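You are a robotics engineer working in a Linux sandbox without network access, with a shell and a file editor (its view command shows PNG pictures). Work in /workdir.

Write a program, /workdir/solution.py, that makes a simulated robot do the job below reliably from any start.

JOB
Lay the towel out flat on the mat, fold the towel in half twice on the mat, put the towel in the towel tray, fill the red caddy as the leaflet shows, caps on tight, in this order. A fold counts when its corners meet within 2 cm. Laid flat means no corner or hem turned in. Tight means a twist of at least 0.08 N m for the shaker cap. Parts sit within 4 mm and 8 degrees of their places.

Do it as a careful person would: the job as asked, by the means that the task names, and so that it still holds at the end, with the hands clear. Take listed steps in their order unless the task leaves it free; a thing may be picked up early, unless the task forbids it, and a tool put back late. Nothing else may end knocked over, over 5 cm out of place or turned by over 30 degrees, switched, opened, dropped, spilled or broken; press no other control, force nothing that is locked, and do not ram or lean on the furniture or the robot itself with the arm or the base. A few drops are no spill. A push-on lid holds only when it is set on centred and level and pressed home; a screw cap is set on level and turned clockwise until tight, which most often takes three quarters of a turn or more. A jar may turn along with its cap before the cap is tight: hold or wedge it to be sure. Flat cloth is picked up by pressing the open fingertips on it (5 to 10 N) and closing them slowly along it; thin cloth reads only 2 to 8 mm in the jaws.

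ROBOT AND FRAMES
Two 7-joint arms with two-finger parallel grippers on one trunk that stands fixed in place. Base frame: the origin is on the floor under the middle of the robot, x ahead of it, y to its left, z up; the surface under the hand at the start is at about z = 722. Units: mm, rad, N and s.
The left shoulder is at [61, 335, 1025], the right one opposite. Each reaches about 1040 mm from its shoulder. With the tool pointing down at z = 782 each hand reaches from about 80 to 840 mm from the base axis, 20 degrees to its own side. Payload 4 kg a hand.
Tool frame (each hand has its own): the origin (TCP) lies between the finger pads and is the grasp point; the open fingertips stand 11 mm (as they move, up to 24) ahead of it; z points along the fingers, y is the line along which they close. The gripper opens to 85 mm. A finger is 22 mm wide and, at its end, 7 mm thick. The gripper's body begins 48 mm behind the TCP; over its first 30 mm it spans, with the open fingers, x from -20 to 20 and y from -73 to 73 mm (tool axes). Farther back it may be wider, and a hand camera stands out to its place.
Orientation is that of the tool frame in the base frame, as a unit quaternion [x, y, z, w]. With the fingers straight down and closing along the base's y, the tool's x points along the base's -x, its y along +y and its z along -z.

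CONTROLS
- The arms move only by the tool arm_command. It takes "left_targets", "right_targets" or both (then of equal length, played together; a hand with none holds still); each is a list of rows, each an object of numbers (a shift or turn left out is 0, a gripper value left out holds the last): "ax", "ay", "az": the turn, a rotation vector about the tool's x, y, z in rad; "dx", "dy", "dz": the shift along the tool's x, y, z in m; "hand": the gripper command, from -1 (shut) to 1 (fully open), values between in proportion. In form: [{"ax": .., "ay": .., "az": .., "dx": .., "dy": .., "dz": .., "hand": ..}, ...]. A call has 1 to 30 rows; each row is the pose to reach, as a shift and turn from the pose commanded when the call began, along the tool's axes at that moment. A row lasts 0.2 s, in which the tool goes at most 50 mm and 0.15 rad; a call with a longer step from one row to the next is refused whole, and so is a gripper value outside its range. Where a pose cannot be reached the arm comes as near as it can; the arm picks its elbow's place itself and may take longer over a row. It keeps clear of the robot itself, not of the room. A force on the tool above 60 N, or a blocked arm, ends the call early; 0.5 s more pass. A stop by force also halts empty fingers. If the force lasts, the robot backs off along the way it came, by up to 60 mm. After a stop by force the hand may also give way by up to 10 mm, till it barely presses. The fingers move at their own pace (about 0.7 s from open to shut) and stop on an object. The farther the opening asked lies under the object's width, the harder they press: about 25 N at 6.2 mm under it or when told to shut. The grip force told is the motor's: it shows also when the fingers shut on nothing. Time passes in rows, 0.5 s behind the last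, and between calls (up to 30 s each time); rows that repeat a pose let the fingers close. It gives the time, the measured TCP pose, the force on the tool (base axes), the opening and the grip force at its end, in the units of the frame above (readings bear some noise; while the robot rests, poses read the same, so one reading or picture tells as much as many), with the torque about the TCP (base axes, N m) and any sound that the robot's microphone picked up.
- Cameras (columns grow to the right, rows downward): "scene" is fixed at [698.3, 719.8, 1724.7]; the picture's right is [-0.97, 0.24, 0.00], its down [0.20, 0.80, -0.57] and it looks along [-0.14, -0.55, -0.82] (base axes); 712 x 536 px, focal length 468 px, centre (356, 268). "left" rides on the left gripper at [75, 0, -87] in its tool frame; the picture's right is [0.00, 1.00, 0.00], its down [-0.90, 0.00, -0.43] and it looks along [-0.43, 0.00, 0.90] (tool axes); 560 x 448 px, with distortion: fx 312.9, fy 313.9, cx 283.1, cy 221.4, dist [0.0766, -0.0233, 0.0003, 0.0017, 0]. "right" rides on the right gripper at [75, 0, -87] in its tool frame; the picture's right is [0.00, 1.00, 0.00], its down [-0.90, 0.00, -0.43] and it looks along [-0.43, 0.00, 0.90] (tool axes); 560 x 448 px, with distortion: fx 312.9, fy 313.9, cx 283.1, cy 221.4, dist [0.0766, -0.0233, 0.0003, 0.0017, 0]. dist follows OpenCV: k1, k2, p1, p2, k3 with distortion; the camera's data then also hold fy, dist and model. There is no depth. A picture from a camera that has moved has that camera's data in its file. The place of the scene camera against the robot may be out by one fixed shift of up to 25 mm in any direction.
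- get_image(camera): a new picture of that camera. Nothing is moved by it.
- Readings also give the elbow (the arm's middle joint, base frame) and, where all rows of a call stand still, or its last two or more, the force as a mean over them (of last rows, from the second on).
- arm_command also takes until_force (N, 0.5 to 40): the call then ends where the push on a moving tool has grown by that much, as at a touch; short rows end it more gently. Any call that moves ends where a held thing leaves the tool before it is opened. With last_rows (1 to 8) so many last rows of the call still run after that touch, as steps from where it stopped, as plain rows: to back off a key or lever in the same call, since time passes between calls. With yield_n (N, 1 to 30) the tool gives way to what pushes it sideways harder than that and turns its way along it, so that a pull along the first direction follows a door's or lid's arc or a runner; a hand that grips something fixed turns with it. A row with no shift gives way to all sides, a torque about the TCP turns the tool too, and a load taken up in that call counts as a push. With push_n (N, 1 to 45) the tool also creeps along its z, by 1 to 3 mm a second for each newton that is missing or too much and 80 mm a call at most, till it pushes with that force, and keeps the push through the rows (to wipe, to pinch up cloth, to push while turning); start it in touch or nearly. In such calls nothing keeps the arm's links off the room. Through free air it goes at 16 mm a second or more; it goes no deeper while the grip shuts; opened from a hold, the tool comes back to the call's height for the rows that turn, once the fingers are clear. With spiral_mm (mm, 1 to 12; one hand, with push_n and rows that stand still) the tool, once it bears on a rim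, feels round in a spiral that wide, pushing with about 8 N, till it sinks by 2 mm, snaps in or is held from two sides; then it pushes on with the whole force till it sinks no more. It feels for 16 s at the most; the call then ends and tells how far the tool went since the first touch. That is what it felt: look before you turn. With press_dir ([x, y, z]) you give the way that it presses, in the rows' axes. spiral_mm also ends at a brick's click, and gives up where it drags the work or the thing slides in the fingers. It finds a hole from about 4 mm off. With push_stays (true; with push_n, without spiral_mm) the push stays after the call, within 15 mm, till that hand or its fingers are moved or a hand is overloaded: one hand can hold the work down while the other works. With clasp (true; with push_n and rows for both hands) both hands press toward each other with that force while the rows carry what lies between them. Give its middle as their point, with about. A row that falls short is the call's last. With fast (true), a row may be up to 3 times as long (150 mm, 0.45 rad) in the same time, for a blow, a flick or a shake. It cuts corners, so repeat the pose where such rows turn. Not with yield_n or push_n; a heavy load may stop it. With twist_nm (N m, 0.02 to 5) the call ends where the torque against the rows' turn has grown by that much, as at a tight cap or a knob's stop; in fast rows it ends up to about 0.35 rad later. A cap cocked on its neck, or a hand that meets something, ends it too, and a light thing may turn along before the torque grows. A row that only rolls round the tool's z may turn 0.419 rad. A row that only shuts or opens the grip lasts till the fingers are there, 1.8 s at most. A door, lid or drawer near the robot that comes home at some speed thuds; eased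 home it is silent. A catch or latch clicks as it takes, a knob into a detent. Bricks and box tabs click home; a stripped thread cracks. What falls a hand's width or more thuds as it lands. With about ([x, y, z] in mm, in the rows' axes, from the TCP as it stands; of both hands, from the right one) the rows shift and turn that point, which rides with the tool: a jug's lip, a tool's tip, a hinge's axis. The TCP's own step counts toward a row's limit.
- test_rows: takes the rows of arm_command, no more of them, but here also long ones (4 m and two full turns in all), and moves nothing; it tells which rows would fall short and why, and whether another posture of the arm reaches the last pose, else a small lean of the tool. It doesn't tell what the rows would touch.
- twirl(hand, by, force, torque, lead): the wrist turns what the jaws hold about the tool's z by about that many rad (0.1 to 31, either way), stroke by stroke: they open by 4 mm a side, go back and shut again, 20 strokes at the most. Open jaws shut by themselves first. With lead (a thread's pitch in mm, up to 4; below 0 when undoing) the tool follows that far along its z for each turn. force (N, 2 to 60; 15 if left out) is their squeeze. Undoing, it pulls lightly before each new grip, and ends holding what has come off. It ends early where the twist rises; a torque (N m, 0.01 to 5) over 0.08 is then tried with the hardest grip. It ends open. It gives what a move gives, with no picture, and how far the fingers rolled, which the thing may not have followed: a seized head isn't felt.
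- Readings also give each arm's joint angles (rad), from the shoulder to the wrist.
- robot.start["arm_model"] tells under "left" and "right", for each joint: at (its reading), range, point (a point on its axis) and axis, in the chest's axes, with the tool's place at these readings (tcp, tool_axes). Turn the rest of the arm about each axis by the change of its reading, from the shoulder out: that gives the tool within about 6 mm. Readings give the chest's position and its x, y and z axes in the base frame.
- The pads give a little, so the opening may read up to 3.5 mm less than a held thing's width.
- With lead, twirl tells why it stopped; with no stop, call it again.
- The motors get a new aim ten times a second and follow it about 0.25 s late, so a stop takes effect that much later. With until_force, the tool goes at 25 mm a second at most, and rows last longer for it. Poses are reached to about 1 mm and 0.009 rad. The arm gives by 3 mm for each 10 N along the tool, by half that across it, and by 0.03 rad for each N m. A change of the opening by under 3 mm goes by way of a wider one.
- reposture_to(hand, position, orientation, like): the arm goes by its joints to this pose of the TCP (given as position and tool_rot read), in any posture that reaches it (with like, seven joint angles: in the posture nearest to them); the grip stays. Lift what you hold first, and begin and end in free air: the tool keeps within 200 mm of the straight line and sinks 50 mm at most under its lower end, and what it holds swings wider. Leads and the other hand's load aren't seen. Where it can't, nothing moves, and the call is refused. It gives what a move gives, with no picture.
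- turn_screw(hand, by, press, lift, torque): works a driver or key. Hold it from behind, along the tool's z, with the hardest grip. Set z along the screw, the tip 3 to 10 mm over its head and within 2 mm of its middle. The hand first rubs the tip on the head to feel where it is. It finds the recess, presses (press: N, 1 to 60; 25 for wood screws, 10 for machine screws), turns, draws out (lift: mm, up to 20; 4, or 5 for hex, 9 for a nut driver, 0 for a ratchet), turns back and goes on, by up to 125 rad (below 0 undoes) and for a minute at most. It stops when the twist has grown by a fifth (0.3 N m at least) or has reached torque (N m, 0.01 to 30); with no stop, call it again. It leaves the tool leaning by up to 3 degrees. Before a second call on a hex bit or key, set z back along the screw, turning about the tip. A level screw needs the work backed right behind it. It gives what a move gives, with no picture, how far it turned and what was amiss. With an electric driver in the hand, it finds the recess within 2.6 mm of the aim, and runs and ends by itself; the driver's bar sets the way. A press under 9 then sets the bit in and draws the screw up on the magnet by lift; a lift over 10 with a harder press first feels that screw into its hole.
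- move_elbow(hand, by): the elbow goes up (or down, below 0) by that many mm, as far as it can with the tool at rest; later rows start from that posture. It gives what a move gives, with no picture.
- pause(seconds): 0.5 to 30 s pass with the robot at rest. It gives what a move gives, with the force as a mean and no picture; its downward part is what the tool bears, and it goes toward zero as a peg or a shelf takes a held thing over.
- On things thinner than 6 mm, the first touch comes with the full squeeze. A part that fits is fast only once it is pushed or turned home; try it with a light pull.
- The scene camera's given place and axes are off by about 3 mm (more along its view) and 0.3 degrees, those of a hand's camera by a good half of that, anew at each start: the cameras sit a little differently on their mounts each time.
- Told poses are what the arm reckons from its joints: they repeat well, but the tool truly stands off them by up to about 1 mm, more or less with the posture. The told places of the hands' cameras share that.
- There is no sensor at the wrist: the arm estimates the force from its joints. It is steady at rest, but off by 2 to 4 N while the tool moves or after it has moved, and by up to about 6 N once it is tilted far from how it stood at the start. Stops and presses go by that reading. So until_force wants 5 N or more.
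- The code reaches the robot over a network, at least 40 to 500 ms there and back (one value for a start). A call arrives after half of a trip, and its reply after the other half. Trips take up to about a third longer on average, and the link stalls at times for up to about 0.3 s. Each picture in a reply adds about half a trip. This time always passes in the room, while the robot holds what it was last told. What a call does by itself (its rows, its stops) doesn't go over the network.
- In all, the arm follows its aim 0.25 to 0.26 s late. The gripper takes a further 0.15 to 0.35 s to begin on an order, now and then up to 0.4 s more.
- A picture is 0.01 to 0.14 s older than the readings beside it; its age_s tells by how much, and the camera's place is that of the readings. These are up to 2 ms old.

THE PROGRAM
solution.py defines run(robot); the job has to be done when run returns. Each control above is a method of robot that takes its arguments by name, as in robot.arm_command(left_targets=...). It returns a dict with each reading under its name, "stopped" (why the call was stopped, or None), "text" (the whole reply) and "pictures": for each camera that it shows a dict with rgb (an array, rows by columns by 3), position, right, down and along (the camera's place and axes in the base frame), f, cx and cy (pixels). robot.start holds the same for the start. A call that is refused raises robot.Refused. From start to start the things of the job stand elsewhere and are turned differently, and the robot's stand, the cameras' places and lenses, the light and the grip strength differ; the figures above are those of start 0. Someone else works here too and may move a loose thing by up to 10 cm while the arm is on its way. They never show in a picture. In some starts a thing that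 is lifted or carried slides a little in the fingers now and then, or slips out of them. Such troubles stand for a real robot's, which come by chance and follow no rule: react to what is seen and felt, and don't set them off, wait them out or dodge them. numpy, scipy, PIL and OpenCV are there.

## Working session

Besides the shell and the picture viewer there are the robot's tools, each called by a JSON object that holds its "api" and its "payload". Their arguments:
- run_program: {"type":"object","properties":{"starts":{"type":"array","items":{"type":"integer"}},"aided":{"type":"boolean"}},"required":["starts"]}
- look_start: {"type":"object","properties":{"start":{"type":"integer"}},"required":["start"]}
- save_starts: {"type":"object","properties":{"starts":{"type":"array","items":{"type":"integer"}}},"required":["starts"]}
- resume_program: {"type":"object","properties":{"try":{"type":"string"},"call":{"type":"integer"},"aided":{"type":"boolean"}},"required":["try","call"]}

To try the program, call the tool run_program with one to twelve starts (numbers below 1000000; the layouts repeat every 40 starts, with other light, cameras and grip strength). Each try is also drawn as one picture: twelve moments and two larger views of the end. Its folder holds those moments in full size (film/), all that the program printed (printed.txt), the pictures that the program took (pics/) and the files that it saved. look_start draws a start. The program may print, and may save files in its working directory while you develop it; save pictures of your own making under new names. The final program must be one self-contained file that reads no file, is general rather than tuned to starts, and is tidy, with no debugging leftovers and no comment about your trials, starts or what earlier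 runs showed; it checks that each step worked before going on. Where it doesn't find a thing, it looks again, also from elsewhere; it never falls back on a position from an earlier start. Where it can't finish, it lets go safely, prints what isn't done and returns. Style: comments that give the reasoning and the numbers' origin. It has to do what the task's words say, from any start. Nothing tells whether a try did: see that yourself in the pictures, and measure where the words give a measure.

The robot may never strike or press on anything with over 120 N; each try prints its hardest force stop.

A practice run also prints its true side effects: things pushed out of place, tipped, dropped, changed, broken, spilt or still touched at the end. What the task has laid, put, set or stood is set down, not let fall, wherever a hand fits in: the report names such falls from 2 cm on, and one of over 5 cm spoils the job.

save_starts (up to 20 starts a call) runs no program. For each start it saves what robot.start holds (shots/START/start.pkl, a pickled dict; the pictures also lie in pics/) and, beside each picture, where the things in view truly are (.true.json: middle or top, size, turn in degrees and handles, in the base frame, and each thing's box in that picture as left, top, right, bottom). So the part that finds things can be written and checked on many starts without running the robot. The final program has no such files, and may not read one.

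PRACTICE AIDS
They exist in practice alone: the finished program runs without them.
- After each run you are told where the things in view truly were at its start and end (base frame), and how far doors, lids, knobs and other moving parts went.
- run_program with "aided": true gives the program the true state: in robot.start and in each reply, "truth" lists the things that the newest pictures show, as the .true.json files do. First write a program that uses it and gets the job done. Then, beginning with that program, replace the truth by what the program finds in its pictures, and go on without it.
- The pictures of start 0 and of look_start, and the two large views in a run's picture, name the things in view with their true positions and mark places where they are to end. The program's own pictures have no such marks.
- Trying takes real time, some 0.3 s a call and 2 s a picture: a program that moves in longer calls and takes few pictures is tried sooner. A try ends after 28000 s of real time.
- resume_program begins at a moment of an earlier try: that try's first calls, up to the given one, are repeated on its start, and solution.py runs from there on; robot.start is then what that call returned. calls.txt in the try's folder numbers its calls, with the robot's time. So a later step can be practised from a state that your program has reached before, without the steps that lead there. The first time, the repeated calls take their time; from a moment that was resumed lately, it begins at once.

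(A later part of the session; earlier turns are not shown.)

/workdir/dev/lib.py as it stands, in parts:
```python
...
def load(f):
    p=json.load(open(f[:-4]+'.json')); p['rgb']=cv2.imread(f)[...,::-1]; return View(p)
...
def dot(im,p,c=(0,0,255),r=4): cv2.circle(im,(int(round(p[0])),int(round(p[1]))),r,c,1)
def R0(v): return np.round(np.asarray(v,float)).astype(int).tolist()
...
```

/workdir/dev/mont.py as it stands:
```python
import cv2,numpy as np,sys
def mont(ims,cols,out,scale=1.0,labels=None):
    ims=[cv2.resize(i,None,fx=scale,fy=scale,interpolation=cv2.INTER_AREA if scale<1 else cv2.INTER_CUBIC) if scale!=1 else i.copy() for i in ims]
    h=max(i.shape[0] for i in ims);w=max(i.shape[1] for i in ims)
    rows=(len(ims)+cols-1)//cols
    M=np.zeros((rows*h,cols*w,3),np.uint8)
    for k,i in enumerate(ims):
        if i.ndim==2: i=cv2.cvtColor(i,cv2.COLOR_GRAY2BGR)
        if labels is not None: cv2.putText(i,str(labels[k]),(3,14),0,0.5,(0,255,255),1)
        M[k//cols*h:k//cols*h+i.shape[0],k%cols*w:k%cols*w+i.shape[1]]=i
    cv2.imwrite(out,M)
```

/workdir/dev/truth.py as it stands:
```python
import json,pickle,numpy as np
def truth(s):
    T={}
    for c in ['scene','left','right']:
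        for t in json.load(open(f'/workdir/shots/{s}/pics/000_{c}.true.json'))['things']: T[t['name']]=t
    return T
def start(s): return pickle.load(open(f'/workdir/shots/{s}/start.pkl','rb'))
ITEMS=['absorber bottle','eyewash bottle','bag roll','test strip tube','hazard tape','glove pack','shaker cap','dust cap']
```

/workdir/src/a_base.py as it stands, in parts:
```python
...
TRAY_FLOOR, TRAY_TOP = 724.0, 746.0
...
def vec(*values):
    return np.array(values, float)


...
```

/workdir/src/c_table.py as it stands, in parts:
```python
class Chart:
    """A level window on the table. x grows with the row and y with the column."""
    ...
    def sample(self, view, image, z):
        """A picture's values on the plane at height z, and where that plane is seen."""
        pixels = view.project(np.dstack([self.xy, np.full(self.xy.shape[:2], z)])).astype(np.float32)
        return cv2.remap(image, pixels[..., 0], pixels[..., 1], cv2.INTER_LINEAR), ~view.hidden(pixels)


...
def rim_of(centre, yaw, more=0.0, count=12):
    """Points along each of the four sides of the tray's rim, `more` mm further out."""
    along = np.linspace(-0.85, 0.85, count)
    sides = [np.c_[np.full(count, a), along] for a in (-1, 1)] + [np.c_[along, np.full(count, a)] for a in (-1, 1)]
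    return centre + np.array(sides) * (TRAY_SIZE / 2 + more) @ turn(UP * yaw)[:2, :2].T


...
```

```bash
cd /workdir && cat src/e_shapes.py src/f_caddy.py
```

```text
# Colours by hue in degrees. The parts' paints lie 20 degrees or more apart in every light.
OTHER_COLOUR, WHITE, RED, ORANGE, YELLOW, GREEN, TEAL, BLUE, PURPLE = range(9)
HUES = {RED: (-20, 11), ORANGE: (11, 34), YELLOW: (34, 66), GREEN: (95, 163),
        TEAL: (163, 198), BLUE: (198, 236), PURPLE: (245, 310)}


def colours_of(rgb):
    """The colour of each pixel. White is told from the grey table, and the bag roll's blue from the
    paler mat, by their own levels in this picture."""
    hue, saturation, value = cv2.split(cv2.cvtColor(cv2.GaussianBlur(rgb, (0, 0), 0.7) / 255.0, cv2.COLOR_RGB2HSV))
    hue = (hue + 30.0) % 360.0 - 30.0
    colours = np.full(hue.shape, OTHER_COLOUR, np.uint8)
    for colour, (low, high) in HUES.items():
        colours[(hue >= low) & (hue < high) & (saturation > 0.3) & (value > 0.13)] = colour
    blue = colours == BLUE
    mat = np.median(saturation[blue]) if blue.sum() > 12000 else 0.36
    colours[blue & (saturation < mat + 0.06)] = OTHER_COLOUR
    grey = saturation < 0.25
    if grey.any():
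        colours[grey & (value > np.clip(1.45 * np.percentile(value[grey], 35), 0.4, 0.6))] = WHITE
    return colours


def edge_points(view, image, pixels, normals, reach, signed):
    """Moves each pixel along its normal to the strongest step of the image within `reach` pixels.
    Returns the new pixels and the steps' heights. With `signed`, only steps down count."""
    along = np.arange(-reach - 1.0, reach + 1.1, 0.5)
    spread = np.c_[-normals[:, 1], normals[:, 0]][:, None, None] * vec(-1.5, 0.0, 1.5)[:, None]
    probes = (pixels[:, None, None] + normals[:, None, None] * along[:, None, None] + spread).astype(np.float32)
    probes = probes.reshape(len(pixels), -1, 2)
    values = cv2.remap(image, probes[..., 0], probes[..., 1], cv2.INTER_CUBIC)
    values = values.reshape(len(pixels), len(along), 3, -1).mean(2)
    steps, along = values[:, :-4] - values[:, 4:], along[2:-2]
    steps = steps[..., 0] if signed else np.linalg.norm(steps, axis=2)
    best = np.clip(np.argmax(steps * np.exp(-0.5 * (along / reach) ** 2), 1), 1, len(along) - 2)
    before, peak, after = (steps[np.arange(len(pixels)), best + k] for k in (-1, 0, 1))
    offsets = along[best] + 0.25 * np.clip((before - after) / np.minimum(before - 2 * peak + after, -1e-3), -2.0, 2.0)
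    return pixels + normals * offsets[:, None], np.where(view.hidden(pixels), 0.0, peak)


class Part:
    """A thing's shape: a profile of (height, radius, colour up to the next entry), swept round a
    circle or, for a box, round a rectangle. Its own frame lies at its middle with z up."""

    def __init__(self, name, profile, box=None):
        self.name, self.box = name, box
        self.height = max(z for z, _, _ in profile)
        self.radius = max(r for _, r, _ in profile) * (norm(box) if box else 1.0)
        section = np.array([heading(a) for a in np.arange(24) * np.pi / 12])
        facing = section
        if box:
            section = section / np.abs(section).max(1, keepdims=True)
            facing, section = np.trunc(section * 1.001), section * box
        self.vertices = np.vstack([np.c_[section * r, np.full(24, z - self.height / 2)] for z, r, _ in profile if r])
        rows = []
        for (z0, r0, colour), (z1, r1, _) in zip(profile, profile[1:] + profile[:1]):
            length = np.hypot(z1 - z0, (r1 - r0) * (np.mean(box) if box else 1.0))
            if colour is None:
                continue
            count = int(np.ceil(length / 7.0))
            for k, t in enumerate((np.arange(count) + 0.5) / count):
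                r, some = r0 + (r1 - r0) * t, slice(k % 2, None, 2)
                normals = np.c_[facing[some] * (z1 - z0), np.full(12, r0 - r1)]
                rows.append(np.c_[section[some] * r, np.full(12, z0 + (z1 - z0) * t - self.height / 2),
                                  normals / np.linalg.norm(normals, axis=1, keepdims=True),
                                  np.full(12, r * length / count), np.full(12, colour)])
        rows = np.vstack(rows)
        self.points, self.normals, self.areas, self.colours = rows[:, :3], rows[:, 3:6], rows[:, 6], rows[:, 7].astype(int)
        self.paints = np.setdiff1d(self.colours, [OTHER_COLOUR])

    def rests(self, upright):
        """The orientations in which it may stand, or lie, on the table."""
        yaws = np.arange(24) * np.pi / 12
        if upright:
            return [turn(UP * yaw) for yaw in (yaws[:12] if self.box else yaws[:1])]
        sides = [vec(0.0, np.pi / 2, 0.0)] + ([vec(np.pi / 2, 0.0, 0.0)] if self.box else [])
        return [turn(UP * yaw) @ turn(side) for side in sides for yaw in (yaws[:12] if self.box else yaws)]

    def likeness(self, views, centres, rot):
        """For each centre, the share of the surface that has its colour in the pictures, less the
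        share of a halo round it that has those colours too. 1 is a perfect match."""
        total, count = np.zeros(len(centres)), np.zeros(len(centres))
        points, normals, vertices = self.points @ rot.T, self.normals @ rot.T, self.vertices @ rot.T
        # White walls are in shade and look like the table. A label tells more than white does, and
        # its hole is all that tells the tape from the towel.
        worth = self.areas * np.select([self.colours == WHITE, self.colours == OTHER_COLOUR], [normals[:, 2] > 0.35, 8.0], 2.0)
        round_about = np.array([heading(a) for a in np.arange(12) * np.pi / 6])
        for view in views:
            eye = view.origin - centres
            eye /= np.linalg.norm(eye, axis=1, keepdims=True)
            weights = np.maximum(eye @ normals.T, 0.0) * worth
            colours, seen = view.colours_at(centres[:, None] + points)
            match = np.sum(weights * seen * (colours == self.colours), 1) / (np.sum(weights * seen, 1) + 1e-9)
            across = np.cross(eye, view.axes[1])
            across /= np.linalg.norm(across, axis=1, keepdims=True)
            ways = round_about @ np.stack([across, np.cross(eye, across)], 1)
            halo, _ = view.colours_at(centres[:, None] + vertices[np.argmax(ways @ vertices.T, 2)] + ways * 4.5)
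            in_view = np.sum(weights * seen, 1) > 0.7 * np.sum(weights, 1)
            total += in_view * (match - 0.7 * np.isin(halo, self.paints).mean(1))
            count += in_view
        return total / np.maximum(count, min(len(views), 2) * 0.7 + 0.3)

    def search(self, views, places, floor, upright=True):
        """The likeliest pose over these places on the table: (likeness, centre, orientation)."""
        best, rests = (-1.0, None, None), self.rests(upright)
        for rot in rests:
            centres = np.c_[places, np.full(len(places), floor - (self.vertices @ rot[2]).min())]
            # Only where some picture shows its colour on a point that faces up is it worth the whole test.
            probes = self.points[np.argsort(-(self.normals + 0.01 * self.points) @ rot[2])[:24:5]] @ rot.T
            hits = sum(np.isin(view.colours_at(centres[:, None] + probes)[0], self.paints).sum(1) for view in views)
            order = np.argsort(-hits)[:1500]
            centres = centres[order[hits[order] >= 2]]
            if len(centres):
                scores = self.likeness(views, centres, rot)
                best = max(best, (scores.max(), centres[np.argmax(scores)], rot), key=lambda b: b[0])
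        if best[1] is not None:
            centres = best[1] + np.c_[grid((-4.0, -4.0), (4.1, 4.1), 1.0), np.zeros(81)]
            scores = self.likeness(views, centres, best[2])
            best = (scores.max(), centres[scores > scores.max() - 0.02].mean(0), best[2])
        return best

    def silhouette(self, view, centre, rot):
        """Points in the part's frame along its outline in this picture, and the outline's normals there."""
        pixels = view.project(centre + self.vertices @ rot.T)
        hull = cv2.convexHull(pixels.astype(np.float32), returnPoints=False)[:, 0]
        hull = np.r_[hull, hull[0]]
        steps = np.diff(pixels[hull], axis=0)
        along = np.r_[0.0, np.cumsum(np.linalg.norm(steps, axis=1))]
        marks = (np.arange(60) + 0.5) / 60 * along[-1]
        steps = steps[np.searchsorted(along, marks) - 1]
        return (np.stack([np.interp(marks, along, self.vertices[hull, i]) for i in range(3)], 1),
                np.c_[steps[:, 1], -steps[:, 0]] / np.linalg.norm(steps, axis=1, keepdims=True))

    def refine(self, views, centre, rot):
        """Fits the outline to the pictures' edges by a level shift and a turn. Returns the centre,
        the orientation and the share of the outline that has an edge within a pixel."""
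        def posed(x):
            return centre + at(x, 0.0), turn(UP * x[2] / 30.0) @ rot
        x = np.zeros(4)     # the last lets the outline swell, so that blur doesn't pull it to one side
        for reach in (6.0, 4.0, 2.5):
            pos, now = posed(x)
            marks = []
            for view in views:
                points, normals = self.silhouette(view, pos, now)
                found, steps = edge_points(view, view.rgb, view.project(pos + points @ now.T), normals, reach, False)
                marks.append((view, points, normals, found, np.clip(steps / 30.0 - 0.2, 0.0, 1.0)))

            def misfit(x):
                pos, now = posed(x)
                return np.concatenate([(np.sum((view.project(pos + points @ now.T) - found) * normals, 1) + x[3]) * weights
                                       for view, points, normals, found, weights in marks] + [x * (0.1, 0.1, 0.1, 1.0)])
            fit = least_squares(misfit, x, loss="cauchy", f_scale=0.3 * reach, max_nfev=15)
            x = fit.x
        weights = np.concatenate([mark[4] for mark in marks])
        return (*posed(x), float(np.mean((weights > 0.1) & (np.abs(fit.fun[:-4]) < 1.5 * weights))))


# Heights and radii in mm, measured in pictures from the side and from above.
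ABSORBER = Part("absorber bottle", [(0, 0, WHITE), (0, 22, WHITE), (20, 22, ORANGE), (47, 22, WHITE), (53, 22, WHITE),
                                    (63, 13.7, WHITE), (75, 13.7, WHITE), (75, 0, None)])
EYEWASH = Part("eyewash bottle", [(0, 0, WHITE), (0, 18, WHITE), (23, 18, GREEN), (47, 18, WHITE), (53, 18, WHITE),
                                  (64, 9, WHITE), (75, 9, WHITE), (75, 0, None)])
BAG_ROLL = Part("bag roll", [(0, 0, BLUE), (0, 15, BLUE), (24, 15, WHITE), (46, 15, BLUE), (69, 15, BLUE),
                             (70, 14, BLUE), (70, 0, None)])
TUBE = Part("test strip tube", [(0, 0, PURPLE), (0, 10, PURPLE), (50, 10, WHITE), (50, 11, WHITE),
                                (59, 11, WHITE), (60, 10, WHITE), (60, 0, None)])
TAPE = Part("hazard tape", [(0, 15, YELLOW), (0, 27, YELLOW), (18, 27, YELLOW), (18, 15, None),
                            (18, 9, OTHER_COLOUR), (18, 0, None)])
GLOVES = Part("glove pack", [(0, 0, TEAL), (0, 1, TEAL), (60, 1, TEAL), (60, 0, None)], box=(12.5, 22.5))
SHAKER_CAP = Part("shaker cap", [(0, 0, ORANGE), (0, 18.3, ORANGE), (13, 18.3, ORANGE), (15, 17, ORANGE), (15, 0, None)])
DUST_CAP = Part("dust cap", [(0, 0, GREEN), (0, 13.5, GREEN), (12, 13, GREEN), (20, 11, GREEN), (20, 0, None)])
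PARTS = (TAPE, ABSORBER, EYEWASH, BAG_ROLL, GLOVES, TUBE, SHAKER_CAP, DUST_CAP)


# The caddy in its own frame: x along it, y toward the back row, z up from its foot. Measured by
# fitting pictures from several sides; the pockets are about 1.5 mm wider than their parts.
CADDY_FLOOR, CADDY_TOP = 5.0, 25.0
PLACES = {TAPE: (-59.0, -28.3), ABSORBER: (-52.0, 28.0), EYEWASH: (12.0, 28.0), BAG_ROLL: (64.0, 28.0),
          GLOVES: (14.0, -28.2), TUBE: (66.0, -28.0)}
POCKET_RADII = {ABSORBER: 22.8, EYEWASH: 18.7, BAG_ROLL: 15.8, TUBE: 10.8}
BOTTLE_OF = {SHAKER_CAP: ABSORBER, DUST_CAP: EYEWASH}
BLOCKS = (((-90.0, 2.0), (90.0, 60.0), CADDY_TOP), ((42.0, -60.0), (90.0, 2.0), CADDY_TOP),
          ((-3.0, -56.0), (31.0, -2.0), 20.0), ((-90.0, -60.0), (42.0, 2.0), CADDY_FLOOR))


def caddy_edges(filled):
    """Points along the edges of the caddy's upper faces, and the level way out over each edge."""
    rows = []
    for a, b, z in (((90, 60), (-90, 60), CADDY_TOP), ((-90, 60), (-90, 2), CADDY_TOP), ((-90, 2), (-10, 2), CADDY_TOP),
                    ((42, 2), (42, -60), CADDY_TOP), ((42, -60), (90, -60), CADDY_TOP), ((90, -60), (90, 60), CADDY_TOP),
                    ((-90, -15), (-90, -60), CADDY_FLOOR), ((-90, -60), (-10, -60), CADDY_FLOOR)):
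        a, b = at(a, z), at(b, z)
        rows += [np.r_[p, np.cross(unit(b - a), UP)] for p in np.linspace(a, b, int(norm(b - a) / 4.0))[1:-1]]
    for part, radius in POCKET_RADII.items():
        if part not in filled:
            ways = [at(heading(a), 0.0) for a in np.arange(32) * np.pi / 16]
            rows += [np.r_[at(PLACES[part], CADDY_TOP) + way * radius, -way] for way in ways]
    return np.array(rows)[:, :3], np.array(rows)[:, 3:]


def fit_caddy(views, pose, filled=(), calibrate=False):
    """Fits the caddy's edges, at each of which the red gets weaker. With `calibrate` the camera's error
    is fitted too: it turns with the hand from picture to picture, while the caddy stays.
    Returns the pose, the share of the edges that were found, and that error."""
    points, outward = caddy_edges(filled)
    redness = [v.rgb[..., 0] - 0.5 * (v.rgb[..., 1] + v.rgb[..., 2]) for v in views]
    # Pixels of misfit per unit of each unknown: the caddy stands on the table, or at most 2 mm higher
    # on the mat, and a camera is a few mm off.
    doubt = np.r_[0.0, 0.0, 1.0, 0.5, 0.5, 0.0, np.full(3, 0.4), np.full(3, 0.8)] if calibrate else vec(0, 0, 3, 3, 3, 0)

    def posed(x):
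        return pose[0] + x[:3], turn(x[3:6] / 100.0) @ pose[1], [v.corrected(x[6:]) if calibrate else v for v in views]
    x = np.zeros(len(doubt))
    for reach in (9.0, 6.0, 4.0, 2.0, 2.0):
        pos, rot, now = posed(x)
        marks = []
        for view, image in zip(now, redness):
            edges = pos + points @ rot.T
            pixels = view.project(edges)
            along = view.project(edges + np.cross(UP, outward) @ rot.T) - pixels
            normals = np.c_[-along[:, 1], along[:, 0]] / (np.linalg.norm(along, axis=1, keepdims=True) + 1e-9)
            found, steps = edge_points(view, image, pixels, normals, reach, True)
            marks.append((found, normals, steps > 8.0, ~view.hidden(pixels)))

        def misfit(x):
            pos, rot, now = posed(x)
            return np.concatenate([np.sum((view.project(pos + points @ rot.T) - found) * normals, 1)[strong]
                                   for view, (found, normals, strong, _) in zip(now, marks)])
        # The pull of the doubts must not fade as that of outlying edges does.
        weights = 1.0 / np.sqrt(1.0 + (misfit(x) / (0.5 * reach)) ** 2)
        for _ in range(2):
            x = least_squares(lambda x: np.r_[misfit(x) * weights, x * (doubt + 0.01)], x, max_nfev=6).x
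            weights = 1.0 / np.sqrt(1.0 + (misfit(x) / (0.2 * reach)) ** 2)
    share = np.sum(np.abs(misfit(x)) < 1.0) / max(sum(mark[3].sum() for mark in marks), 0.6 * len(points))
    return posed(x)[:2], float(share), x[6:]


def find_caddy(views, filled=()):
    """The caddy's pose from the red patch in the pictures, or None. Of the two ways round that the
    patch allows, the one with more edges wins."""
    chart = Chart((100.0, -200.0), (1050.0, 850.0), 2.0)
    points = np.dstack([chart.xy, np.full(chart.xy.shape[:2], TABLE_Z + 18.0)])
    patches = []
    for view in views:
        colours, seen = view.colours_at(points)
        labels, count = ndimage.label(ndimage.binary_closing(colours == RED, iterations=2))
        if count:
            patch = labels == 1 + np.argmax(np.bincount(labels.ravel())[1:])
            if seen[ndimage.binary_dilation(patch, iterations=2)].all():
                middle, size, angle = cv2.minAreaRect(chart.xy[patch].astype(np.float32))
                patches.append((norm(np.sort(size) - (120.0, 180.0)), view, middle, np.radians(angle + 90.0 * (size[0] < size[1]))))
    if not patches:
        return None
    off, view, middle, yaw = min(patches, key=lambda patch: patch[0])
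    fits = [fit_caddy([view], (at(middle, TABLE_Z + 0.5), turn(UP * (yaw + flip))), filled) for flip in (0.0, np.pi)]
    pose, share, _ = max(fits, key=lambda fit: fit[1])
    return pose if off < 35.0 and share > 0.4 else None
```

```bash
cd /workdir && cat src/g_kit.py dev/f2.py dev/kdbg.py; ls; ls runs 2>/dev/null | tail -5
```

```text
# How far above its foot each part is gripped: as high as its straight wall allows, so that the
# fingers stay above the pocket.
GRIP_HEIGHT = {TAPE: 0.0, ABSORBER: 41.0, EYEWASH: 41.0, BAG_ROLL: 50.0, GLOVES: 44.0, TUBE: 46.0,
               SHAKER_CAP: 0.0, DUST_CAP: 0.0}
PAD = 11.0              # the grip point lies this far behind the fingertips
CARRY_Z = TABLE_Z + 112.0   # a carried part's lowest point clears the capped bottles by 2 cm
ROOM = 7.0              # the open fingers stand this far off each side of a part


class Kit:
    """Finds the parts and fills the caddy. All of it lies on the left, so the left hand works alone."""

    def __init__(self, arms, mat):
        self.arms, self.mat, self.kin = arms, mat, arms.kin["left"]
        self.caddy = None
        self.loose = {}         # part: (centre, orientation)
        self.filled = []
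        self.held = None        # the held part's centre and orientation in the tool frame
        self.low, self.high = mat + (-290.0, -MAT_SIZE[1] / 2), mat + (320.0, 620.0)

    # Looking.

    def past_mat(self, xy):
        """How far a place lies outside the mat; below 0 inside."""
        return np.max(np.abs(xy[..., :2] - self.mat) - MAT_SIZE / 2, axis=-1)

    def floor(self, xy):
        return MAT_Z if self.past_mat(xy) < 0.0 else TABLE_Z

    def scan(self, rows=(440.0, 130.0)):
        """Pictures all over the left of the table; finds the caddy and every part not yet in it."""
        arms, views = self.arms, []
        spots = [(x, y) for k, y in enumerate(rows) for x in (-170.0, 20.0, 200.0)[::(-1) ** k]]
        for spot in spots:
            arms.travel({"left": arms.look_pose("left", at(self.mat + spot, MAT_Z), 450.0)}, {"left": FULL_OPEN})
            views.append(arms.look("left"))
        self.caddy = find_caddy(views, self.filled) or self.caddy
        self.loose = self.find_parts(views, [p for p in PARTS if p not in self.filled], grid(self.low, self.high, 5.0))

    def find_parts(self, views, wanted, places):
        """The surest finds come first and claim their ground, since a bottle's label alone looks like a cap."""
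        found = {}
        taken = [(self.seat(p)[0], p.radius) for p in self.filled]
        for upright, least in ((True, 0.55), (False, 0.5), (True, 0.3)):
            while True:
                free = places
                for centre, radius in taken:
                    free = free[np.linalg.norm(free - centre[:2], axis=1) > radius + 8.0]
                finds = sorted(((*p.search(views, free, TABLE_Z + 1.0, upright), p) for p in wanted if p not in found),
                               key=lambda find: -find[0])
                finds = [find for find in finds if find[0] > least]
                clash = False
                for _, centre, rot, part in finds:
                    if any(norm((centre - c)[:2]) < r + 7.0 for c, r in taken):
                        clash = True
                    else:
                        found[part] = (centre, rot)
                        taken.append((centre, part.radius))
                if not clash:
                    break
        return found

    def overhead(self, point, distance, rot, rows=(90.0, 200.0)):
        """The TCP's place from which the camera, at this orientation of the tool, sees a point as
        nearly from above as these picture rows allow."""
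        place, axes, focal, middle = self.arms.mount["left"]
        down = axes @ rot.T @ -UP
        row = np.clip(middle + focal * down[1] / max(down[2], 0.1), *rows)
        return point - rot @ (place + unit(axes[2] + axes[1] * (row - middle) / focal) * distance)

    def calibrate(self):
        """The camera sits 1 to 4 mm off its told place, which is more than the pockets forgive."""
        arms, views = self.arms, []
        middle = self.caddy[0] + UP * CADDY_TOP
        for side, distance, row in ((-1.45, 270.0, 130.0), (0.0, 190.0, 130.0), (0.0, 290.0, 210.0), (1.45, 270.0, 130.0)):
            rot = tool(angle_of(middle - self.kin.shoulder) + side)
            pos = self.overhead(middle, distance, rot, (row, row))
            if self.kin.reaches(pos, rot):
                arms.travel({"left": (pos, rot)}, {"left": FULL_OPEN})
                views.append(View(arms.picture("left")))
        pose = find_caddy(views[:1], self.filled) or self.caddy
        pose, share, error = fit_caddy(views, pose, self.filled, calibrate=True)
        if share < 0.75 or len(views) < 3:
            return False
        self.caddy, arms.camera_error["left"] = pose, error
        return True

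    def look_at_caddy(self, rot):
        """Fits the caddy anew, also with a part in the hand. Returns how far it has moved."""
        arms, before = self.arms, self.caddy
        for distance in (290.0, 430.0):
            pos = self.overhead(before[0] + UP * CADDY_TOP, distance, rot, (100.0, 110.0))
            arms.travel({"left": (pos, rot) if self.kin.reaches(pos, rot) else arms.look_pose("left", before[0], distance, row=100.0)})
            view = arms.look("left")
            view.last_row = 195.0 if self.held else view.last_row
            pose, share, _ = fit_caddy([view], before, self.filled)
            pose = pose if share > 0.6 else find_caddy([view], self.filled)
            if pose:
                self.caddy = pose
                return norm(pose[0] - before[0]) + 100.0 * norm(rotvec_of(pose[1] @ before[1].T))
        raise Setback("the caddy isn't where it was")

    def seat(self, part):
        """Centre and orientation of a part in its place in the caddy."""
        pos, rot = self.caddy
        if part in BOTTLE_OF:       # the cap's top is 2 mm thick
            local = at(PLACES[BOTTLE_OF[part]], CADDY_FLOOR + BOTTLE_OF[part].height + 2.0 - part.height / 2)
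        else:
            local = at(PLACES[part], CADDY_FLOOR + part.height / 2)
        return pos + rot @ local, rot

    # Planning.

    def obstacles(self, but=()):
        """Points on the caddy and the parts."""
        poses = {**self.loose, **{p: self.seat(p) for p in self.filled}}
        clouds = [centre + part.vertices @ rot.T for part, (centre, rot) in poses.items() if part not in but]
        clouds += [centre + part.points[::2] @ rot.T for part, (centre, rot) in poses.items() if part not in but]
        tops = [np.c_[g, np.full(len(g), z)] for low, high, z in BLOCKS for g in [grid(low, np.add(high, 0.1), 6.0)]]
        return np.vstack(clouds + [self.caddy[0] + np.vstack(tops) @ self.caddy[1].T])

    def holds_of(self, part, centre, rot, leans, points):
        """The ways to hold a part that rests at this pose, as (cost, lean, width, TCP, orientation). The fingers
        close level and across the part, and may lean about that line."""
        upright = rot[2, 2] > 0.7
        if not upright:
            yaws = angle_of(rot[:, 2]) + vec(0.0, np.pi)
        elif part.box:
            yaws = angle_of(rot[:, 1]) + np.arange(4) * np.pi / 2
        else:
            yaws = np.arange(24) * np.pi / 12 + angle_of(self.caddy[1][:, 0])
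        floor = centre[2] + (part.vertices @ rot[2]).min()
        holds = []
        for lean, yaw in itertools.product(leans, yaws):
            now = tool(yaw, heading(yaw) * lean)
            width = np.ptp(part.vertices @ rot.T @ now[:, 1])
            point = centre + rot[:, 2] * (max(GRIP_HEIGHT[part], 0.0 if upright else part.height / 2) - part.height / 2)
            # The lower corner of a fingertip, 22 mm wide, stays 2.5 mm above the table.
            point[2] = max(point[2], floor + 2.5 + PAD * np.cos(lean) + 11.0 * abs(np.sin(lean)))
            pos = point - now[:, 2] * (tips_ahead(width) - PAD)
            if self.kin.reaches(pos, now, 0.15) and self.kin.reaches(pos + UP * 115.0, now, 0.15):
                gap = hand_clearance(pos, now, width + 2 * ROOM, points)
                aside = abs(wrap(yaw - angle_of(centre - self.kin.shoulder)))
                if gap > 1.0 and aside < 2.4:
                    holds.append((3.0 * abs(lean) + 0.2 * aside ** 2 + 0.25 * max(14.0 - gap, 0.0) + 0.1 * width,
                                  lean, width, pos, now))
        return sorted(holds, key=lambda hold: hold[0])

    def plan(self, part, goal, leans):
        """The best pair of a hold where the part is and one at the goal that are the same hold of the
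        part: (TCP, orientation) of the first and the orientation of the second. None if there is none."""
        centre, rot = self.loose[part]
        points = self.obstacles([part, BOTTLE_OF.get(part)] if goal[0][2] > TABLE_Z + 60.0 else [part])
        pairs = []
        for cost, lean, width, pos, now in self.holds_of(part, centre, rot, leans, self.obstacles([part])):
            if rot[2, 2] < 0.7:     # standing it up swings the hand by a right angle
                lean += np.sign(now[:, 0] @ at(rot[:, 2], 0.0)) * np.pi / 2
            if -0.61 < lean < 1.2 and all(abs(lean - pair[1]) > 0.01 or abs(width - pair[2]) > 5.0 for pair in pairs):
                pairs.append((cost, lean, width, pos, now))
        pairs = [(cost + end[0], pos, now, end[4]) for cost, lean, width, pos, now in pairs
                 for end in self.holds_of(part, *goal, [lean], points) if abs(end[2] - width) < 5.0]
        return min(pairs, key=lambda pair: pair[0])[1:] if pairs else None

    def free_spots(self, part, least_y):
        """Places on level ground with room for the fingers all round, the handiest first."""
        spots = grid((self.low[0] + 55.0, least_y), self.high - 80.0, 15.0)
        spots = spots[np.abs(self.past_mat(spots)) > part.radius + 14.0]
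        points = np.vstack([self.obstacles([part])[::3, :2], self.avoid])
        gaps = np.array([np.linalg.norm(points - spot, axis=1).min() for spot in spots]) - part.radius
        reach = np.linalg.norm(spots - self.kin.shoulder[:2], axis=1)
        cost = 6.0 * np.maximum(75.0 - gaps, 0.0) + np.abs(reach - 560.0) + 0.3 * np.linalg.norm(spots - self.loose[part][0][:2], axis=1)
        return [spots[i] for i in np.argsort(cost) if gaps[i] > 25.0][:12]

    avoid = np.zeros((0, 2))

    # Handling.

    def sight(self, part, rot, distance):
        """Looks at a loose part from above and notes its pose. Returns how far it has moved."""
        arms, (centre, turned) = self.arms, self.loose[part]
        pos = self.overhead(centre, distance, rot)
        arms.travel({"left": (pos, rot) if self.kin.reaches(pos, rot) else arms.look_pose("left", centre, distance)}, {"left": FULL_OPEN})
        view = arms.look("left")
        likeness, found, now = part.search([view], grid(centre[:2] - 16.0, centre[:2] + 16.1, 4.0), self.floor(centre), turned[2, 2] > 0.7)
        if likeness < 0.25:
            found, now = centre, turned
        found, now, share = part.refine([view], found, now)
        if share < 0.55:
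            raise Setback("the %s isn't where it was" % part.name)
        self.loose[part] = (found, now)
        return norm(found - centre)

    def pick(self, part, goal, leans):
        """Takes a part so that it can be put at the goal. Returns the tool's orientation there."""
        arms = self.arms
        plan = self.plan(part, goal, leans)
        if plan:
            self.sight(part, plan[1], 220.0)
            plan = self.plan(part, goal, leans)
        if not plan:
            return None
        pos, rot, end = plan
        centre, turned = self.loose[part]
        width = np.ptp(part.vertices @ turned.T @ rot[:, 1])
        above = pos + UP * max(centre[2] + (part.vertices @ turned[2]).max() + 45.0 - pos[2], 60.0)
        arms.travel({"left": (at(pos, max(above[2], TABLE_Z + 125.0)), rot)})
        # Someone may have moved it meanwhile.
        if part.likeness([arms.look("left")], centre[None], turned)[0] < 0.2:
            raise Setback("the %s has moved" % part.name)
        arms.move("left", above, grip=width + 2 * ROOM)
        if not arms.move("left", pos, step=6.0, until_force=9.0):
            arms.move("left", above + UP * 30.0)
            raise Setback("the fingers met something beside the %s" % part.name)
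        arms.grip("left", 0.0)
        if not -5.0 < arms.width("left") - width < 2.5:
            self.let_go(width)
            raise Setback("the fingers missed the %s" % part.name)
        pos, rot = arms.pose("left")
        # The closing fingers have pushed it to their middle.
        self.held = (rot.T @ (centre - pos) * (1.0, 0.0, 1.0), width)
        del self.loose[part]
        self.carry(part, at(pos, pos[2] + CARRY_Z - TABLE_Z), rot)
        return end

    def carry(self, part, pos, rot):
        self.arms.travel({"left": (pos, rot)})
        if self.arms.width("left") < self.held[1] - 6.0:
            self.held = None
            raise Setback("the %s slipped out of the fingers" % part.name)

    def let_go(self, width):
        arms = self.arms
        arms.grip("left", width + 9.0)
        arms.move("left", at(arms.pos("left"), max(arms.pos("left")[2] + 45.0, TABLE_Z + 125.0)))
        self.held = None

    def lower(self, part, centre, rot, clear):
        """Brings the held part over `centre` and lowers it till it bears. Returns how far above
        that place it stopped."""
        arms = self.arms
        pos = centre - rot @ self.held[0]
        self.carry(part, at(pos, max(pos[2] + CARRY_Z - centre[2] + part.height / 2, pos[2] + clear)), rot)
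        self.carry(part, pos + UP * clear, rot)
        arms.move("left", pos - UP * 5.0, step=2.5, until_force=6.0)
        return arms.pos("left")[2] - pos[2]

    def set_aside(self, part, least_y):
        """Stands a part upright on a free spot."""
        for spot in self.free_spots(part, least_y):
            yaw = angle_of(spot - self.kin.shoulder[:2]) + np.pi / 2
            goal = (at(spot, self.floor(spot) + part.height / 2), turn(UP * yaw))
            rot = self.pick(part, goal, np.arange(-0.4, 1.11, 0.1))
            if rot is not None:
                self.lower(part, goal[0], rot, 14.0)
                self.let_go(self.held[1])
                self.loose[part] = goal
                return
        raise Setback("the hand can't take the %s where it is" % part.name)

    def fetch(self, part, leans):
        """Takes a part for its place. One that lies, leans on the mat's edge or is too far for that
        hold is first stood on a better spot."""
        for _ in range(3):
            centre, rot = self.loose[part]
            if rot[2, 2] > 0.7 and abs(self.past_mat(centre)) > part.radius + 5.0:
                end = self.pick(part, self.seat(part), leans)
                if end is not None:
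                    return end
            self.set_aside(part, self.mat[1] - 60.0)
        raise Setback("the hand can't bring the %s to its place" % part.name)

    def insert(self, part):
        arms = self.arms
        rot = self.fetch(part, np.arange(-0.4, 0.41, 0.1))
        self.look_at_caddy(rot)
        depth = 28.0 if part is TAPE else 20.0
        high = self.lower(part, self.seat(part)[0], rot, depth + 10.0)
        for search in ({}, {"spiral_mm": 3.0}):
          if high > 5.0:
            arms.play({"left": [arms.pose("left")] * 6}, push_n=10.0, press_dir=(rot.T @ -UP).tolist(), **search)
            high = arms.pos("left")[2] - (self.seat(part)[0] - rot @ self.held[0])[2]
        self.let_go(self.held[1])
        self.filled.append(part)
        return high
def attempt(K,f,part):
    for k in range(3):
        try:
            if part not in K.loose: log('R missing',part.name); return
            return f(part)
        except Lost as e: log('R lost',e); scan(K)
        except Failed as e: log('R failed',e); return
def body(robot):
    A,K=start_kit(robot); scan(K); log('R cal',K.calibrate(),R1(A.camera_error['left']))
    variant=int(robot.start['pictures']['scene']['position'][0]*10)%2
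    def ins(part):
        h=K.insert(part); A.picture('left'); log('R in',part.name[:6],round(h,1),true_local(part.name))
    for part in PARTS[:6]: attempt(K,ins,part)
    def state(w,cap):
        A.picture('left'); log('R',w,'z',round(A.pos('left')[2]-z0[0],1),'F',R0(A.force('left')),'Tz',A.last['left_torque'][2],true_local(cap.name),true_local(BOTTLE_OF[cap].name)[3:],txt(A.last))
    z0=[0]
    def cap(part):
        rot=K.fetch(part,[0.0]); K.look_at_caddy(rot); z0[0]=(K.seat(part)[0]-rot@K.held[0])[2]
        K.lower(part,K.seat(part)[0],rot,24.0); state('touch',part)
        if part is DUST_CAP:
            for f in (10,20,30): A.play({'left':[A.pose('left')]*8},push_n=f); state('push%d'%f,part)
        elif variant==0:
            for k in range(3):
                A.last=robot.twirl(hand='left',by=4.0,force=20,torque=0.12,lead=3.0); state('twirl',part)
        else:
            for k in range(5):
                p,R=A.pose('left'); A.play({'left':[(p,R)]*3+[(p,R@turn([0,0,0.2*i])) for i in range(1,9)]},push_n=12,twist_nm=0.15); state('turn',part)
                A.grip('left',45); A.play({'left':A.line('left',A.pos('left'),R)}); A.grip('left',0)
        K.let_go(K.held[1]); K.filled.append(part); state('end',part)
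    for part in PARTS[6:]: attempt(K,cap,part)
    A.travel({'left':A.look_pose('left',K.caddy[0],400)}); A.picture('left')
import json,traceback
_TOWEL[0]=False
trace(Kit,'sight','calibrate','look_at_caddy','lower','set_aside','insert')
def true_local(name):
    c=TRUTH['spill kit caddy']; t=TRUTH[name]; u=heading(np.radians(c['yaw'])); d=vec(*t['centre'][:2])-c['centre'][:2]
    return R1([d@u,d@left_of(u),t['foot_top_z'][0]-c['centre'][2]+16,t['tilt'],t['yaw']])
def start_kit(robot):
    A=Arms(robot)
    for t in robot.start.get('truth') or []: TRUTH[t['name']]=t
    K=Kit(A,vec(*TRUTH['mat']['top'][:2]))
    A.travel({'right':(vec(430,-430,1080),tool(0.0))})
    return A,K
def scan(K):
    K.scan(); log('R scan',{p.name[:5]:(round(norm(c[:2]-TRUTH[p.name]['centre'][:2])) if p.name in TRUTH else -1,round(r[2,2])) for p,(c,r) in K.loose.items()})
def run(robot):
    try: body(robot)
    except Exception: log('R EXC',traceback.format_exc()[-500:])
META=[]
def khook(self,part,centre,rot):
    A=self.arms; A.picture('left'); p,R=A.pose('left')
    META.append(dict(n=_N[0],part=part.name,pos=p.tolist(),rot=R.tolist(),held=self.held[0].tolist(),goal=centre.tolist(),err=A.camera_error['left'].tolist(),caddy=[self.caddy[0].tolist(),self.caddy[1].tolist()],filled=[q.name for q in self.filled],truth=TRUTH.get(part.name)))
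    json.dump(META,open('meta.json','w'))
Kit.hook=khook
def tr(*names):
    return [(n[:5],true_local(n)) for n in names]
def txt(r): return [l for l in r['text'].split('\n') if not re.match(r'(left|right|time|chest)[_ :]',l)]
import re
__pycache__
dev
pics
runs
shots
solution.py
src
start0
031_start0
032_start0
033_start0
034_start0
035_start0
```

View /workdir/start0/pics/000_scene.png

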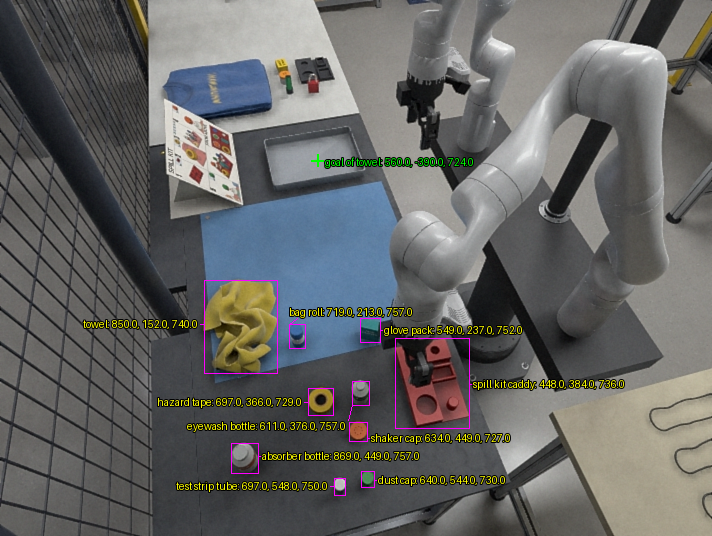

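```bash
cd /workdir/dev && python3 - <<'E'
from lib import *
print(open(glob.glob('/workdir/shots/0/pics/*scene*.true.json')[0]).read()[:3500])
ims=[]
for f in ['/workdir/runs/031_start0/pics/230_right.png','/workdir/runs/032_start0/pics/236_right.png']:
    v=load(f); ch=Chart((340,-600),(780,-160),1.0)
    im,seen=ch.sample(v,v.rgb,TRAY_TOP); im=np.ascontiguousarray(im[...,::-1].astype(np.uint8))
    for p in rim_of(vec(560,-390),0).reshape(-1,2): dot(im,(p[1]+600,p[0]-340),r=1)
    ims.append(im)
cv2.imwrite('a.png',cv2.resize(np.hstack(ims),None,fx=1.5,fy=1.5))
E
```

```text
{"time_s": 0.0, "things": [{"name": "towel", "centre": [850.0, 152.0, 740.0], "corners": [[914.0, 237.0, 735.0], [821.0, 263.0, 723.0], [760.0, 34.0, 733.0], [880.0, 15.0, 735.0]], "top_z": 782.0, "own_corners": [[795.0, 213.0, 723.0], [898.0, 227.0, 723.0], [889.0, 139.0, 754.0], [771.0, 48.0, 723.0]], "lies_open": 0.3, "box": [204, 280, 277, 373]}, {"name": "mat", "top": [650.0, 5.0, 722.0], "size": [520.0, 540.0], "yaw": -90.0}, {"name": "tray", "top": [560.0, -390.0, 724.0], "size": [204.0, 274.0], "yaw": -90.0}, {"name": "spill kit caddy", "centre": [448.0, 384.0, 736.0], "size": [180.0, 120.0, 32.0], "yaw": -92.0, "tilt": 0, "foot_top_z": [720.0, 752.0], "box": [395, 338, 469, 428]}, {"name": "absorber bottle", "centre": [869.0, 449.0, 757.0], "size": [44.0, 44.0, 75.0], "yaw": 42.0, "tilt": 0, "foot_top_z": [720.0, 795.0], "box": [231, 443, 258, 473]}, {"name": "eyewash bottle", "centre": [611.0, 376.0, 757.0], "size": [36.0, 36.0, 75.0], "yaw": 120.0, "tilt": 0, "foot_top_z": [720.0, 795.0], "box": [352, 381, 369, 405]}, {"name": "bag roll", "centre": [719.0, 213.0, 757.0], "size": [30.0, 30.0, 70.0], "yaw": 67.0, "tilt": 0, "foot_top_z": [722.0, 792.0], "box": [289, 324, 305, 348]}, {"name":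 "test strip tube", "centre": [697.0, 548.0, 750.0], "size": [22.0, 22.0, 60.0], "yaw": -3.0, "tilt": 0, "foot_top_z": [720.0, 780.0], "box": [334, 478, 345, 495]}, {"name": "hazard tape", "centre": [697.0, 366.0, 729.0], "size": [54.0, 51.0, 19.0], "yaw": 6.0, "tilt": 0, "foot_top_z": [720.0, 739.0], "box": [308, 388, 333, 415]}, {"name": "glove pack", "centre": [549.0, 237.0, 752.0], "size": [25.0, 45.0, 60.0], "yaw": -119.0, "tilt": 0, "foot_top_z": [722.0, 782.0], "box": [360, 318, 380, 342]}, {"name": "shaker cap", "centre": [634.0, 449.0, 727.0], "size": [37.0, 37.0, 15.0], "yaw": -110.0, "tilt": 0, "foot_top_z": [720.0, 735.0], "box": [349, 422, 367, 441]}, {"name": "dust cap", "centre": [640.0, 544.0, 730.0], "size": [27.0, 27.0, 20.0], "yaw": 150.0, "tilt": 0, "foot_top_z": [720.0, 740.0], "box": [361, 471, 374, 487]}]}
```

View /workdir/dev/a.png

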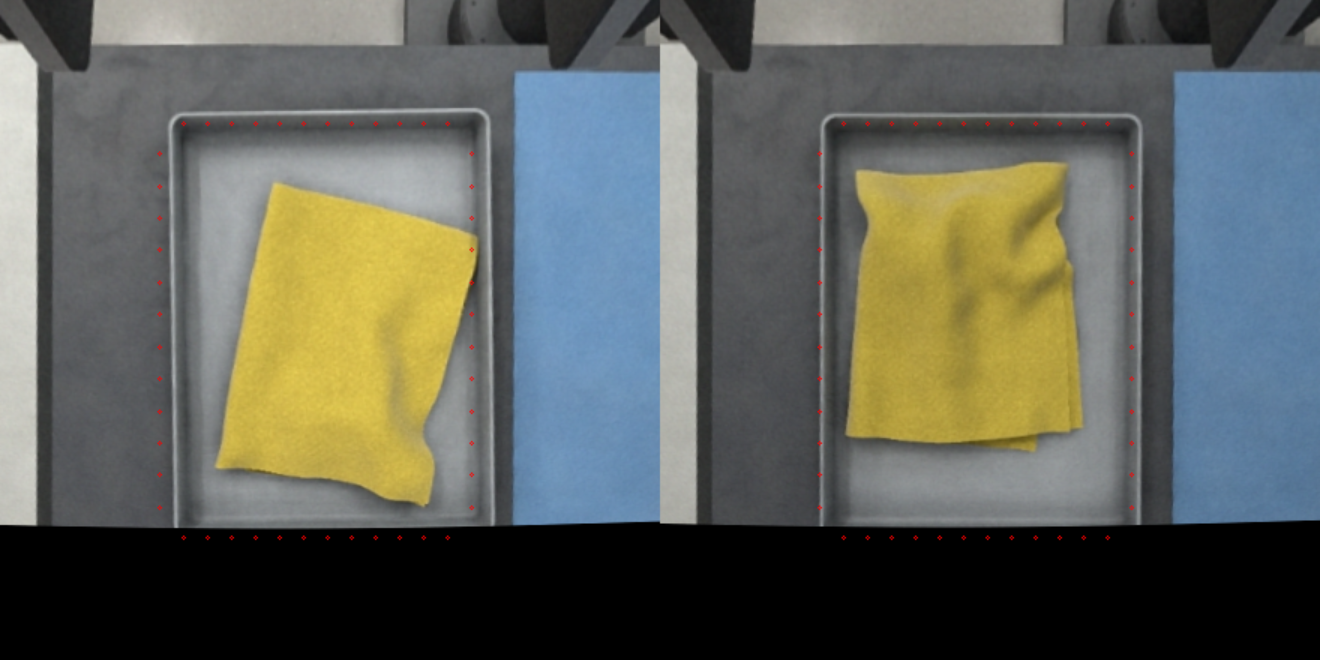

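```bash
cd /workdir/dev && python3 - <<'E'
from lib import *
for s in range(40):
    t={x['name']:x for x in json.load(open(glob.glob(f'/workdir/shots/{s}/pics/*scene*.true.json')[0]))['things']}
    m=vec(*t['mat']['top'][:2]); T=t.get('towel')
    z=[(n[:4],R0(vec(*x['centre'][:2])-m)) for n,x in t.items() if 'centre' in x and n!='towel' and x['centre'][1]-m[1]<150]
    print(s,R0(m),T and R0(vec(*T['centre'][:2])-m),T and T['top_z'],len(t),str(z).replace(', ',',').replace("'",''))
E
```

```text
0 [650, 5] [200, 147] 782.0 12 []
1 [650, 5] [123, 75] 782.0 13 [(towe,[-90,-395])]
2 [600, 5] [136, 109] 781.0 13 [(eyew,[-93,106]),(towe,[-90,-395])]
3 [600, 55] [189, 89] 799.0 12 [(bag ,[216,143])]
4 [550, 55] [193, 106] 784.0 12 [(haza,[-23,139])]
5 [500, 5] [95, 109] 779.0 13 [(bag ,[-38,115]),(towe,[-90,-395])]
6 [600, 5] [181, 169] 777.0 12 []
7 [600, 5] [227, 92] 773.0 13 [(towe,[-90,-395])]
8 [600, 5] [107, 115] 799.0 13 [(abso,[48,111]),(towe,[-90,-395])]
9 [600, 5] [195, 83] 780.0 12 [(abso,[85,147])]
10 [600, 5] [85, 135] 781.0 13 [(towe,[-90,-395])]
11 [650, 5] [213, 183] 785.0 12 [(haza,[-50,134])]
12 [650, 5] [139, 166] 775.0 13 [(haza,[-104,103]),(towe,[-90,-395])]
13 [500, 5] [155, 195] 782.0 12 []
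14 [600, 105] [147, 102] 779.0 12 []
15 [550, 5] [207, 179] 773.0 12 [(shak,[80,115])]
16 [600, 5] [186, 173] 785.0 12 []
17 [550, 5] [216, 72] 779.0 12 [(abso,[-56,140])]
18 [600, 5] [142, 129] 778.0 13 [(towe,[-90,-395])]
19 [600, 5] [148, 189] 781.0 13 [(abso,[-75,142]),(towe,[-90,-395])]
20 [600, 5] [140, 90] 786.0 12 [(towe,[-90,-395])]
21 [600, 5] [216, 196] 777.0 12 []
22 [600, 5] [149, 102] 780.0 13 [(towe,[-90,-395])]
23 [600, 5] [189, 151] 779.0 13 [(abso,[34,135]),(towe,[-90,-395])]
24 [600, 5] [158, 110] 772.0 13 [(test,[-59,118]),(towe,[-90,-395])]
25 [500, 5] [161, 76] 780.0 12 []
26 [550, 55] [112, 101] 792.0 13 [(abso,[41,84]),(towe,[-90,-395])]
27 [600, 55] [159, 158] 788.0 13 [(glov,[46,132]),(towe,[-90,-395])]
28 [600, 5] [170, 181] 779.0 13 [(towe,[-90,-395])]
29 [600, 5] [168, 155] 782.0 13 [(glov,[-53,140]),(towe,[-90,-395])]
30 [600, 55] [151, 112] 787.0 13 [(towe,[-90,-395])]
31 [650, 55] [148, 111] 772.0 12 []
32 [650, 105] [206, 157] 780.0 12 []
33 [600, 5] [126, 138] 785.0 12 [(towe,[-90,-395])]
34 [500, 5] [153, 155] 782.0 12 [(abso,[-53,133])]
35 [500, 55] [214, 163] 777.0 13 [(glov,[-193,109]),(towe,[-90,-395])]
36 [600, 5] [178, 136] 777.0 12 []
37 [600, 5] [105, 151] 809.0 13 [(bag ,[160,87]),(towe,[-90,-395])]
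38 [500, 55] [102, 104] 780.0 13 [(test,[7,141]),(towe,[-90,-395])]
39 [600, 5] [166, 84] 790.0 12 [(abso,[-145,106])]
```

```bash
cd /workdir && cat runs/0{15,16,17,18,22,23}_*/log.txt 2>/dev/null | grep -o ' w-\?[0-2]\.[0-9] ' | sort | uniq -c | awk '{printf "%s:%s  ",$2,$1}'; echo; ls runs | cut -d_ -f1 | uniq -c | awk '{printf "%s:%s ",$2,$1}'; grep -n "w0\.[3-9] " runs/022_*/log.txt | head -20 | cut -c1-170
```

```text
w0.0:11  w0.4:1  w0.7:3  w0.9:4  w1.1:27  w1.2:41  w1.3:18  w1.5:197  w1.6:162  w2.0:63  w2.1:41  w2.2:8  w2.3:73  w2.4:133  w2.5:87  w2.7:37  w2.8:252  w2.9:51  
002:1 004:1 005:2 006:3 007:4 008:1 009:1 010:1 011:1 012:1 013:1 014:1 015:1 016:1 017:12 018:12 019:12 020:6 021:4 022:12 023:1 024:1 025:1 026:1 027:1 028:1 029:1 030:1 031:1 032:1 033:1 034:1 035:1 runs/022_start1/log.txt:152:  [208|512] n9 l [613,9,1142]>[615,9,1142] w0.7 F[1,0,0] r [613,-179,1142]>[613,-177,1142] w2.9 F[0,-1,3]  
runs/022_start1/log.txt:154:  [210|518] n10 l [613,75,1142]>[614,24,1143] w0.7 F[0,-2,1] r [613,-245,1142]>[613,-193,1141] w3.2 F[0,1,2] {'until_force': 6.0} ["stopped in
runs/022_start32/log.txt:69:  [113|243] n12 l [373,174,1142]>[373,144,1143] w2.8 F[-1,-1,0] r [373,-146,1142]>[373,-115,1142] w0.4 F[1,0,1] {'until_force': 6.0} ["stopped
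runs/022_start33/log.txt:77:  [116|293] n12 l [373,72,1142]>[374,41,1142] w1.5 F[-1,4,0] r [373,-248,1142]>[373,-216,1142] w0.9 F[1,1,-3] {'until_force': 6.0} ['stopped i
runs/022_start33/log.txt:80:  [117|297] n4 l [270,37,1112]>[270,37,1113] w1.5 F[1,3,-1] r [270,-213,1112]>[270,-213,1113] w0.9 F[2,0,0]  
runs/022_start33/log.txt:81:  [121|310] n20 l [700,37,772]>[700,35,772] w1.5 F[-2,1,0] r [700,-213,772]>[698,-214,770] w0.9 F[0,0,-1]  
runs/022_start33/log.txt:82:  [123|314] n4 l [692,29,749]>[691,29,749] w1.5 F[-1,2,0] r [692,-205,749]>[692,-205,749] w0.9 F[0,0,2]  
```

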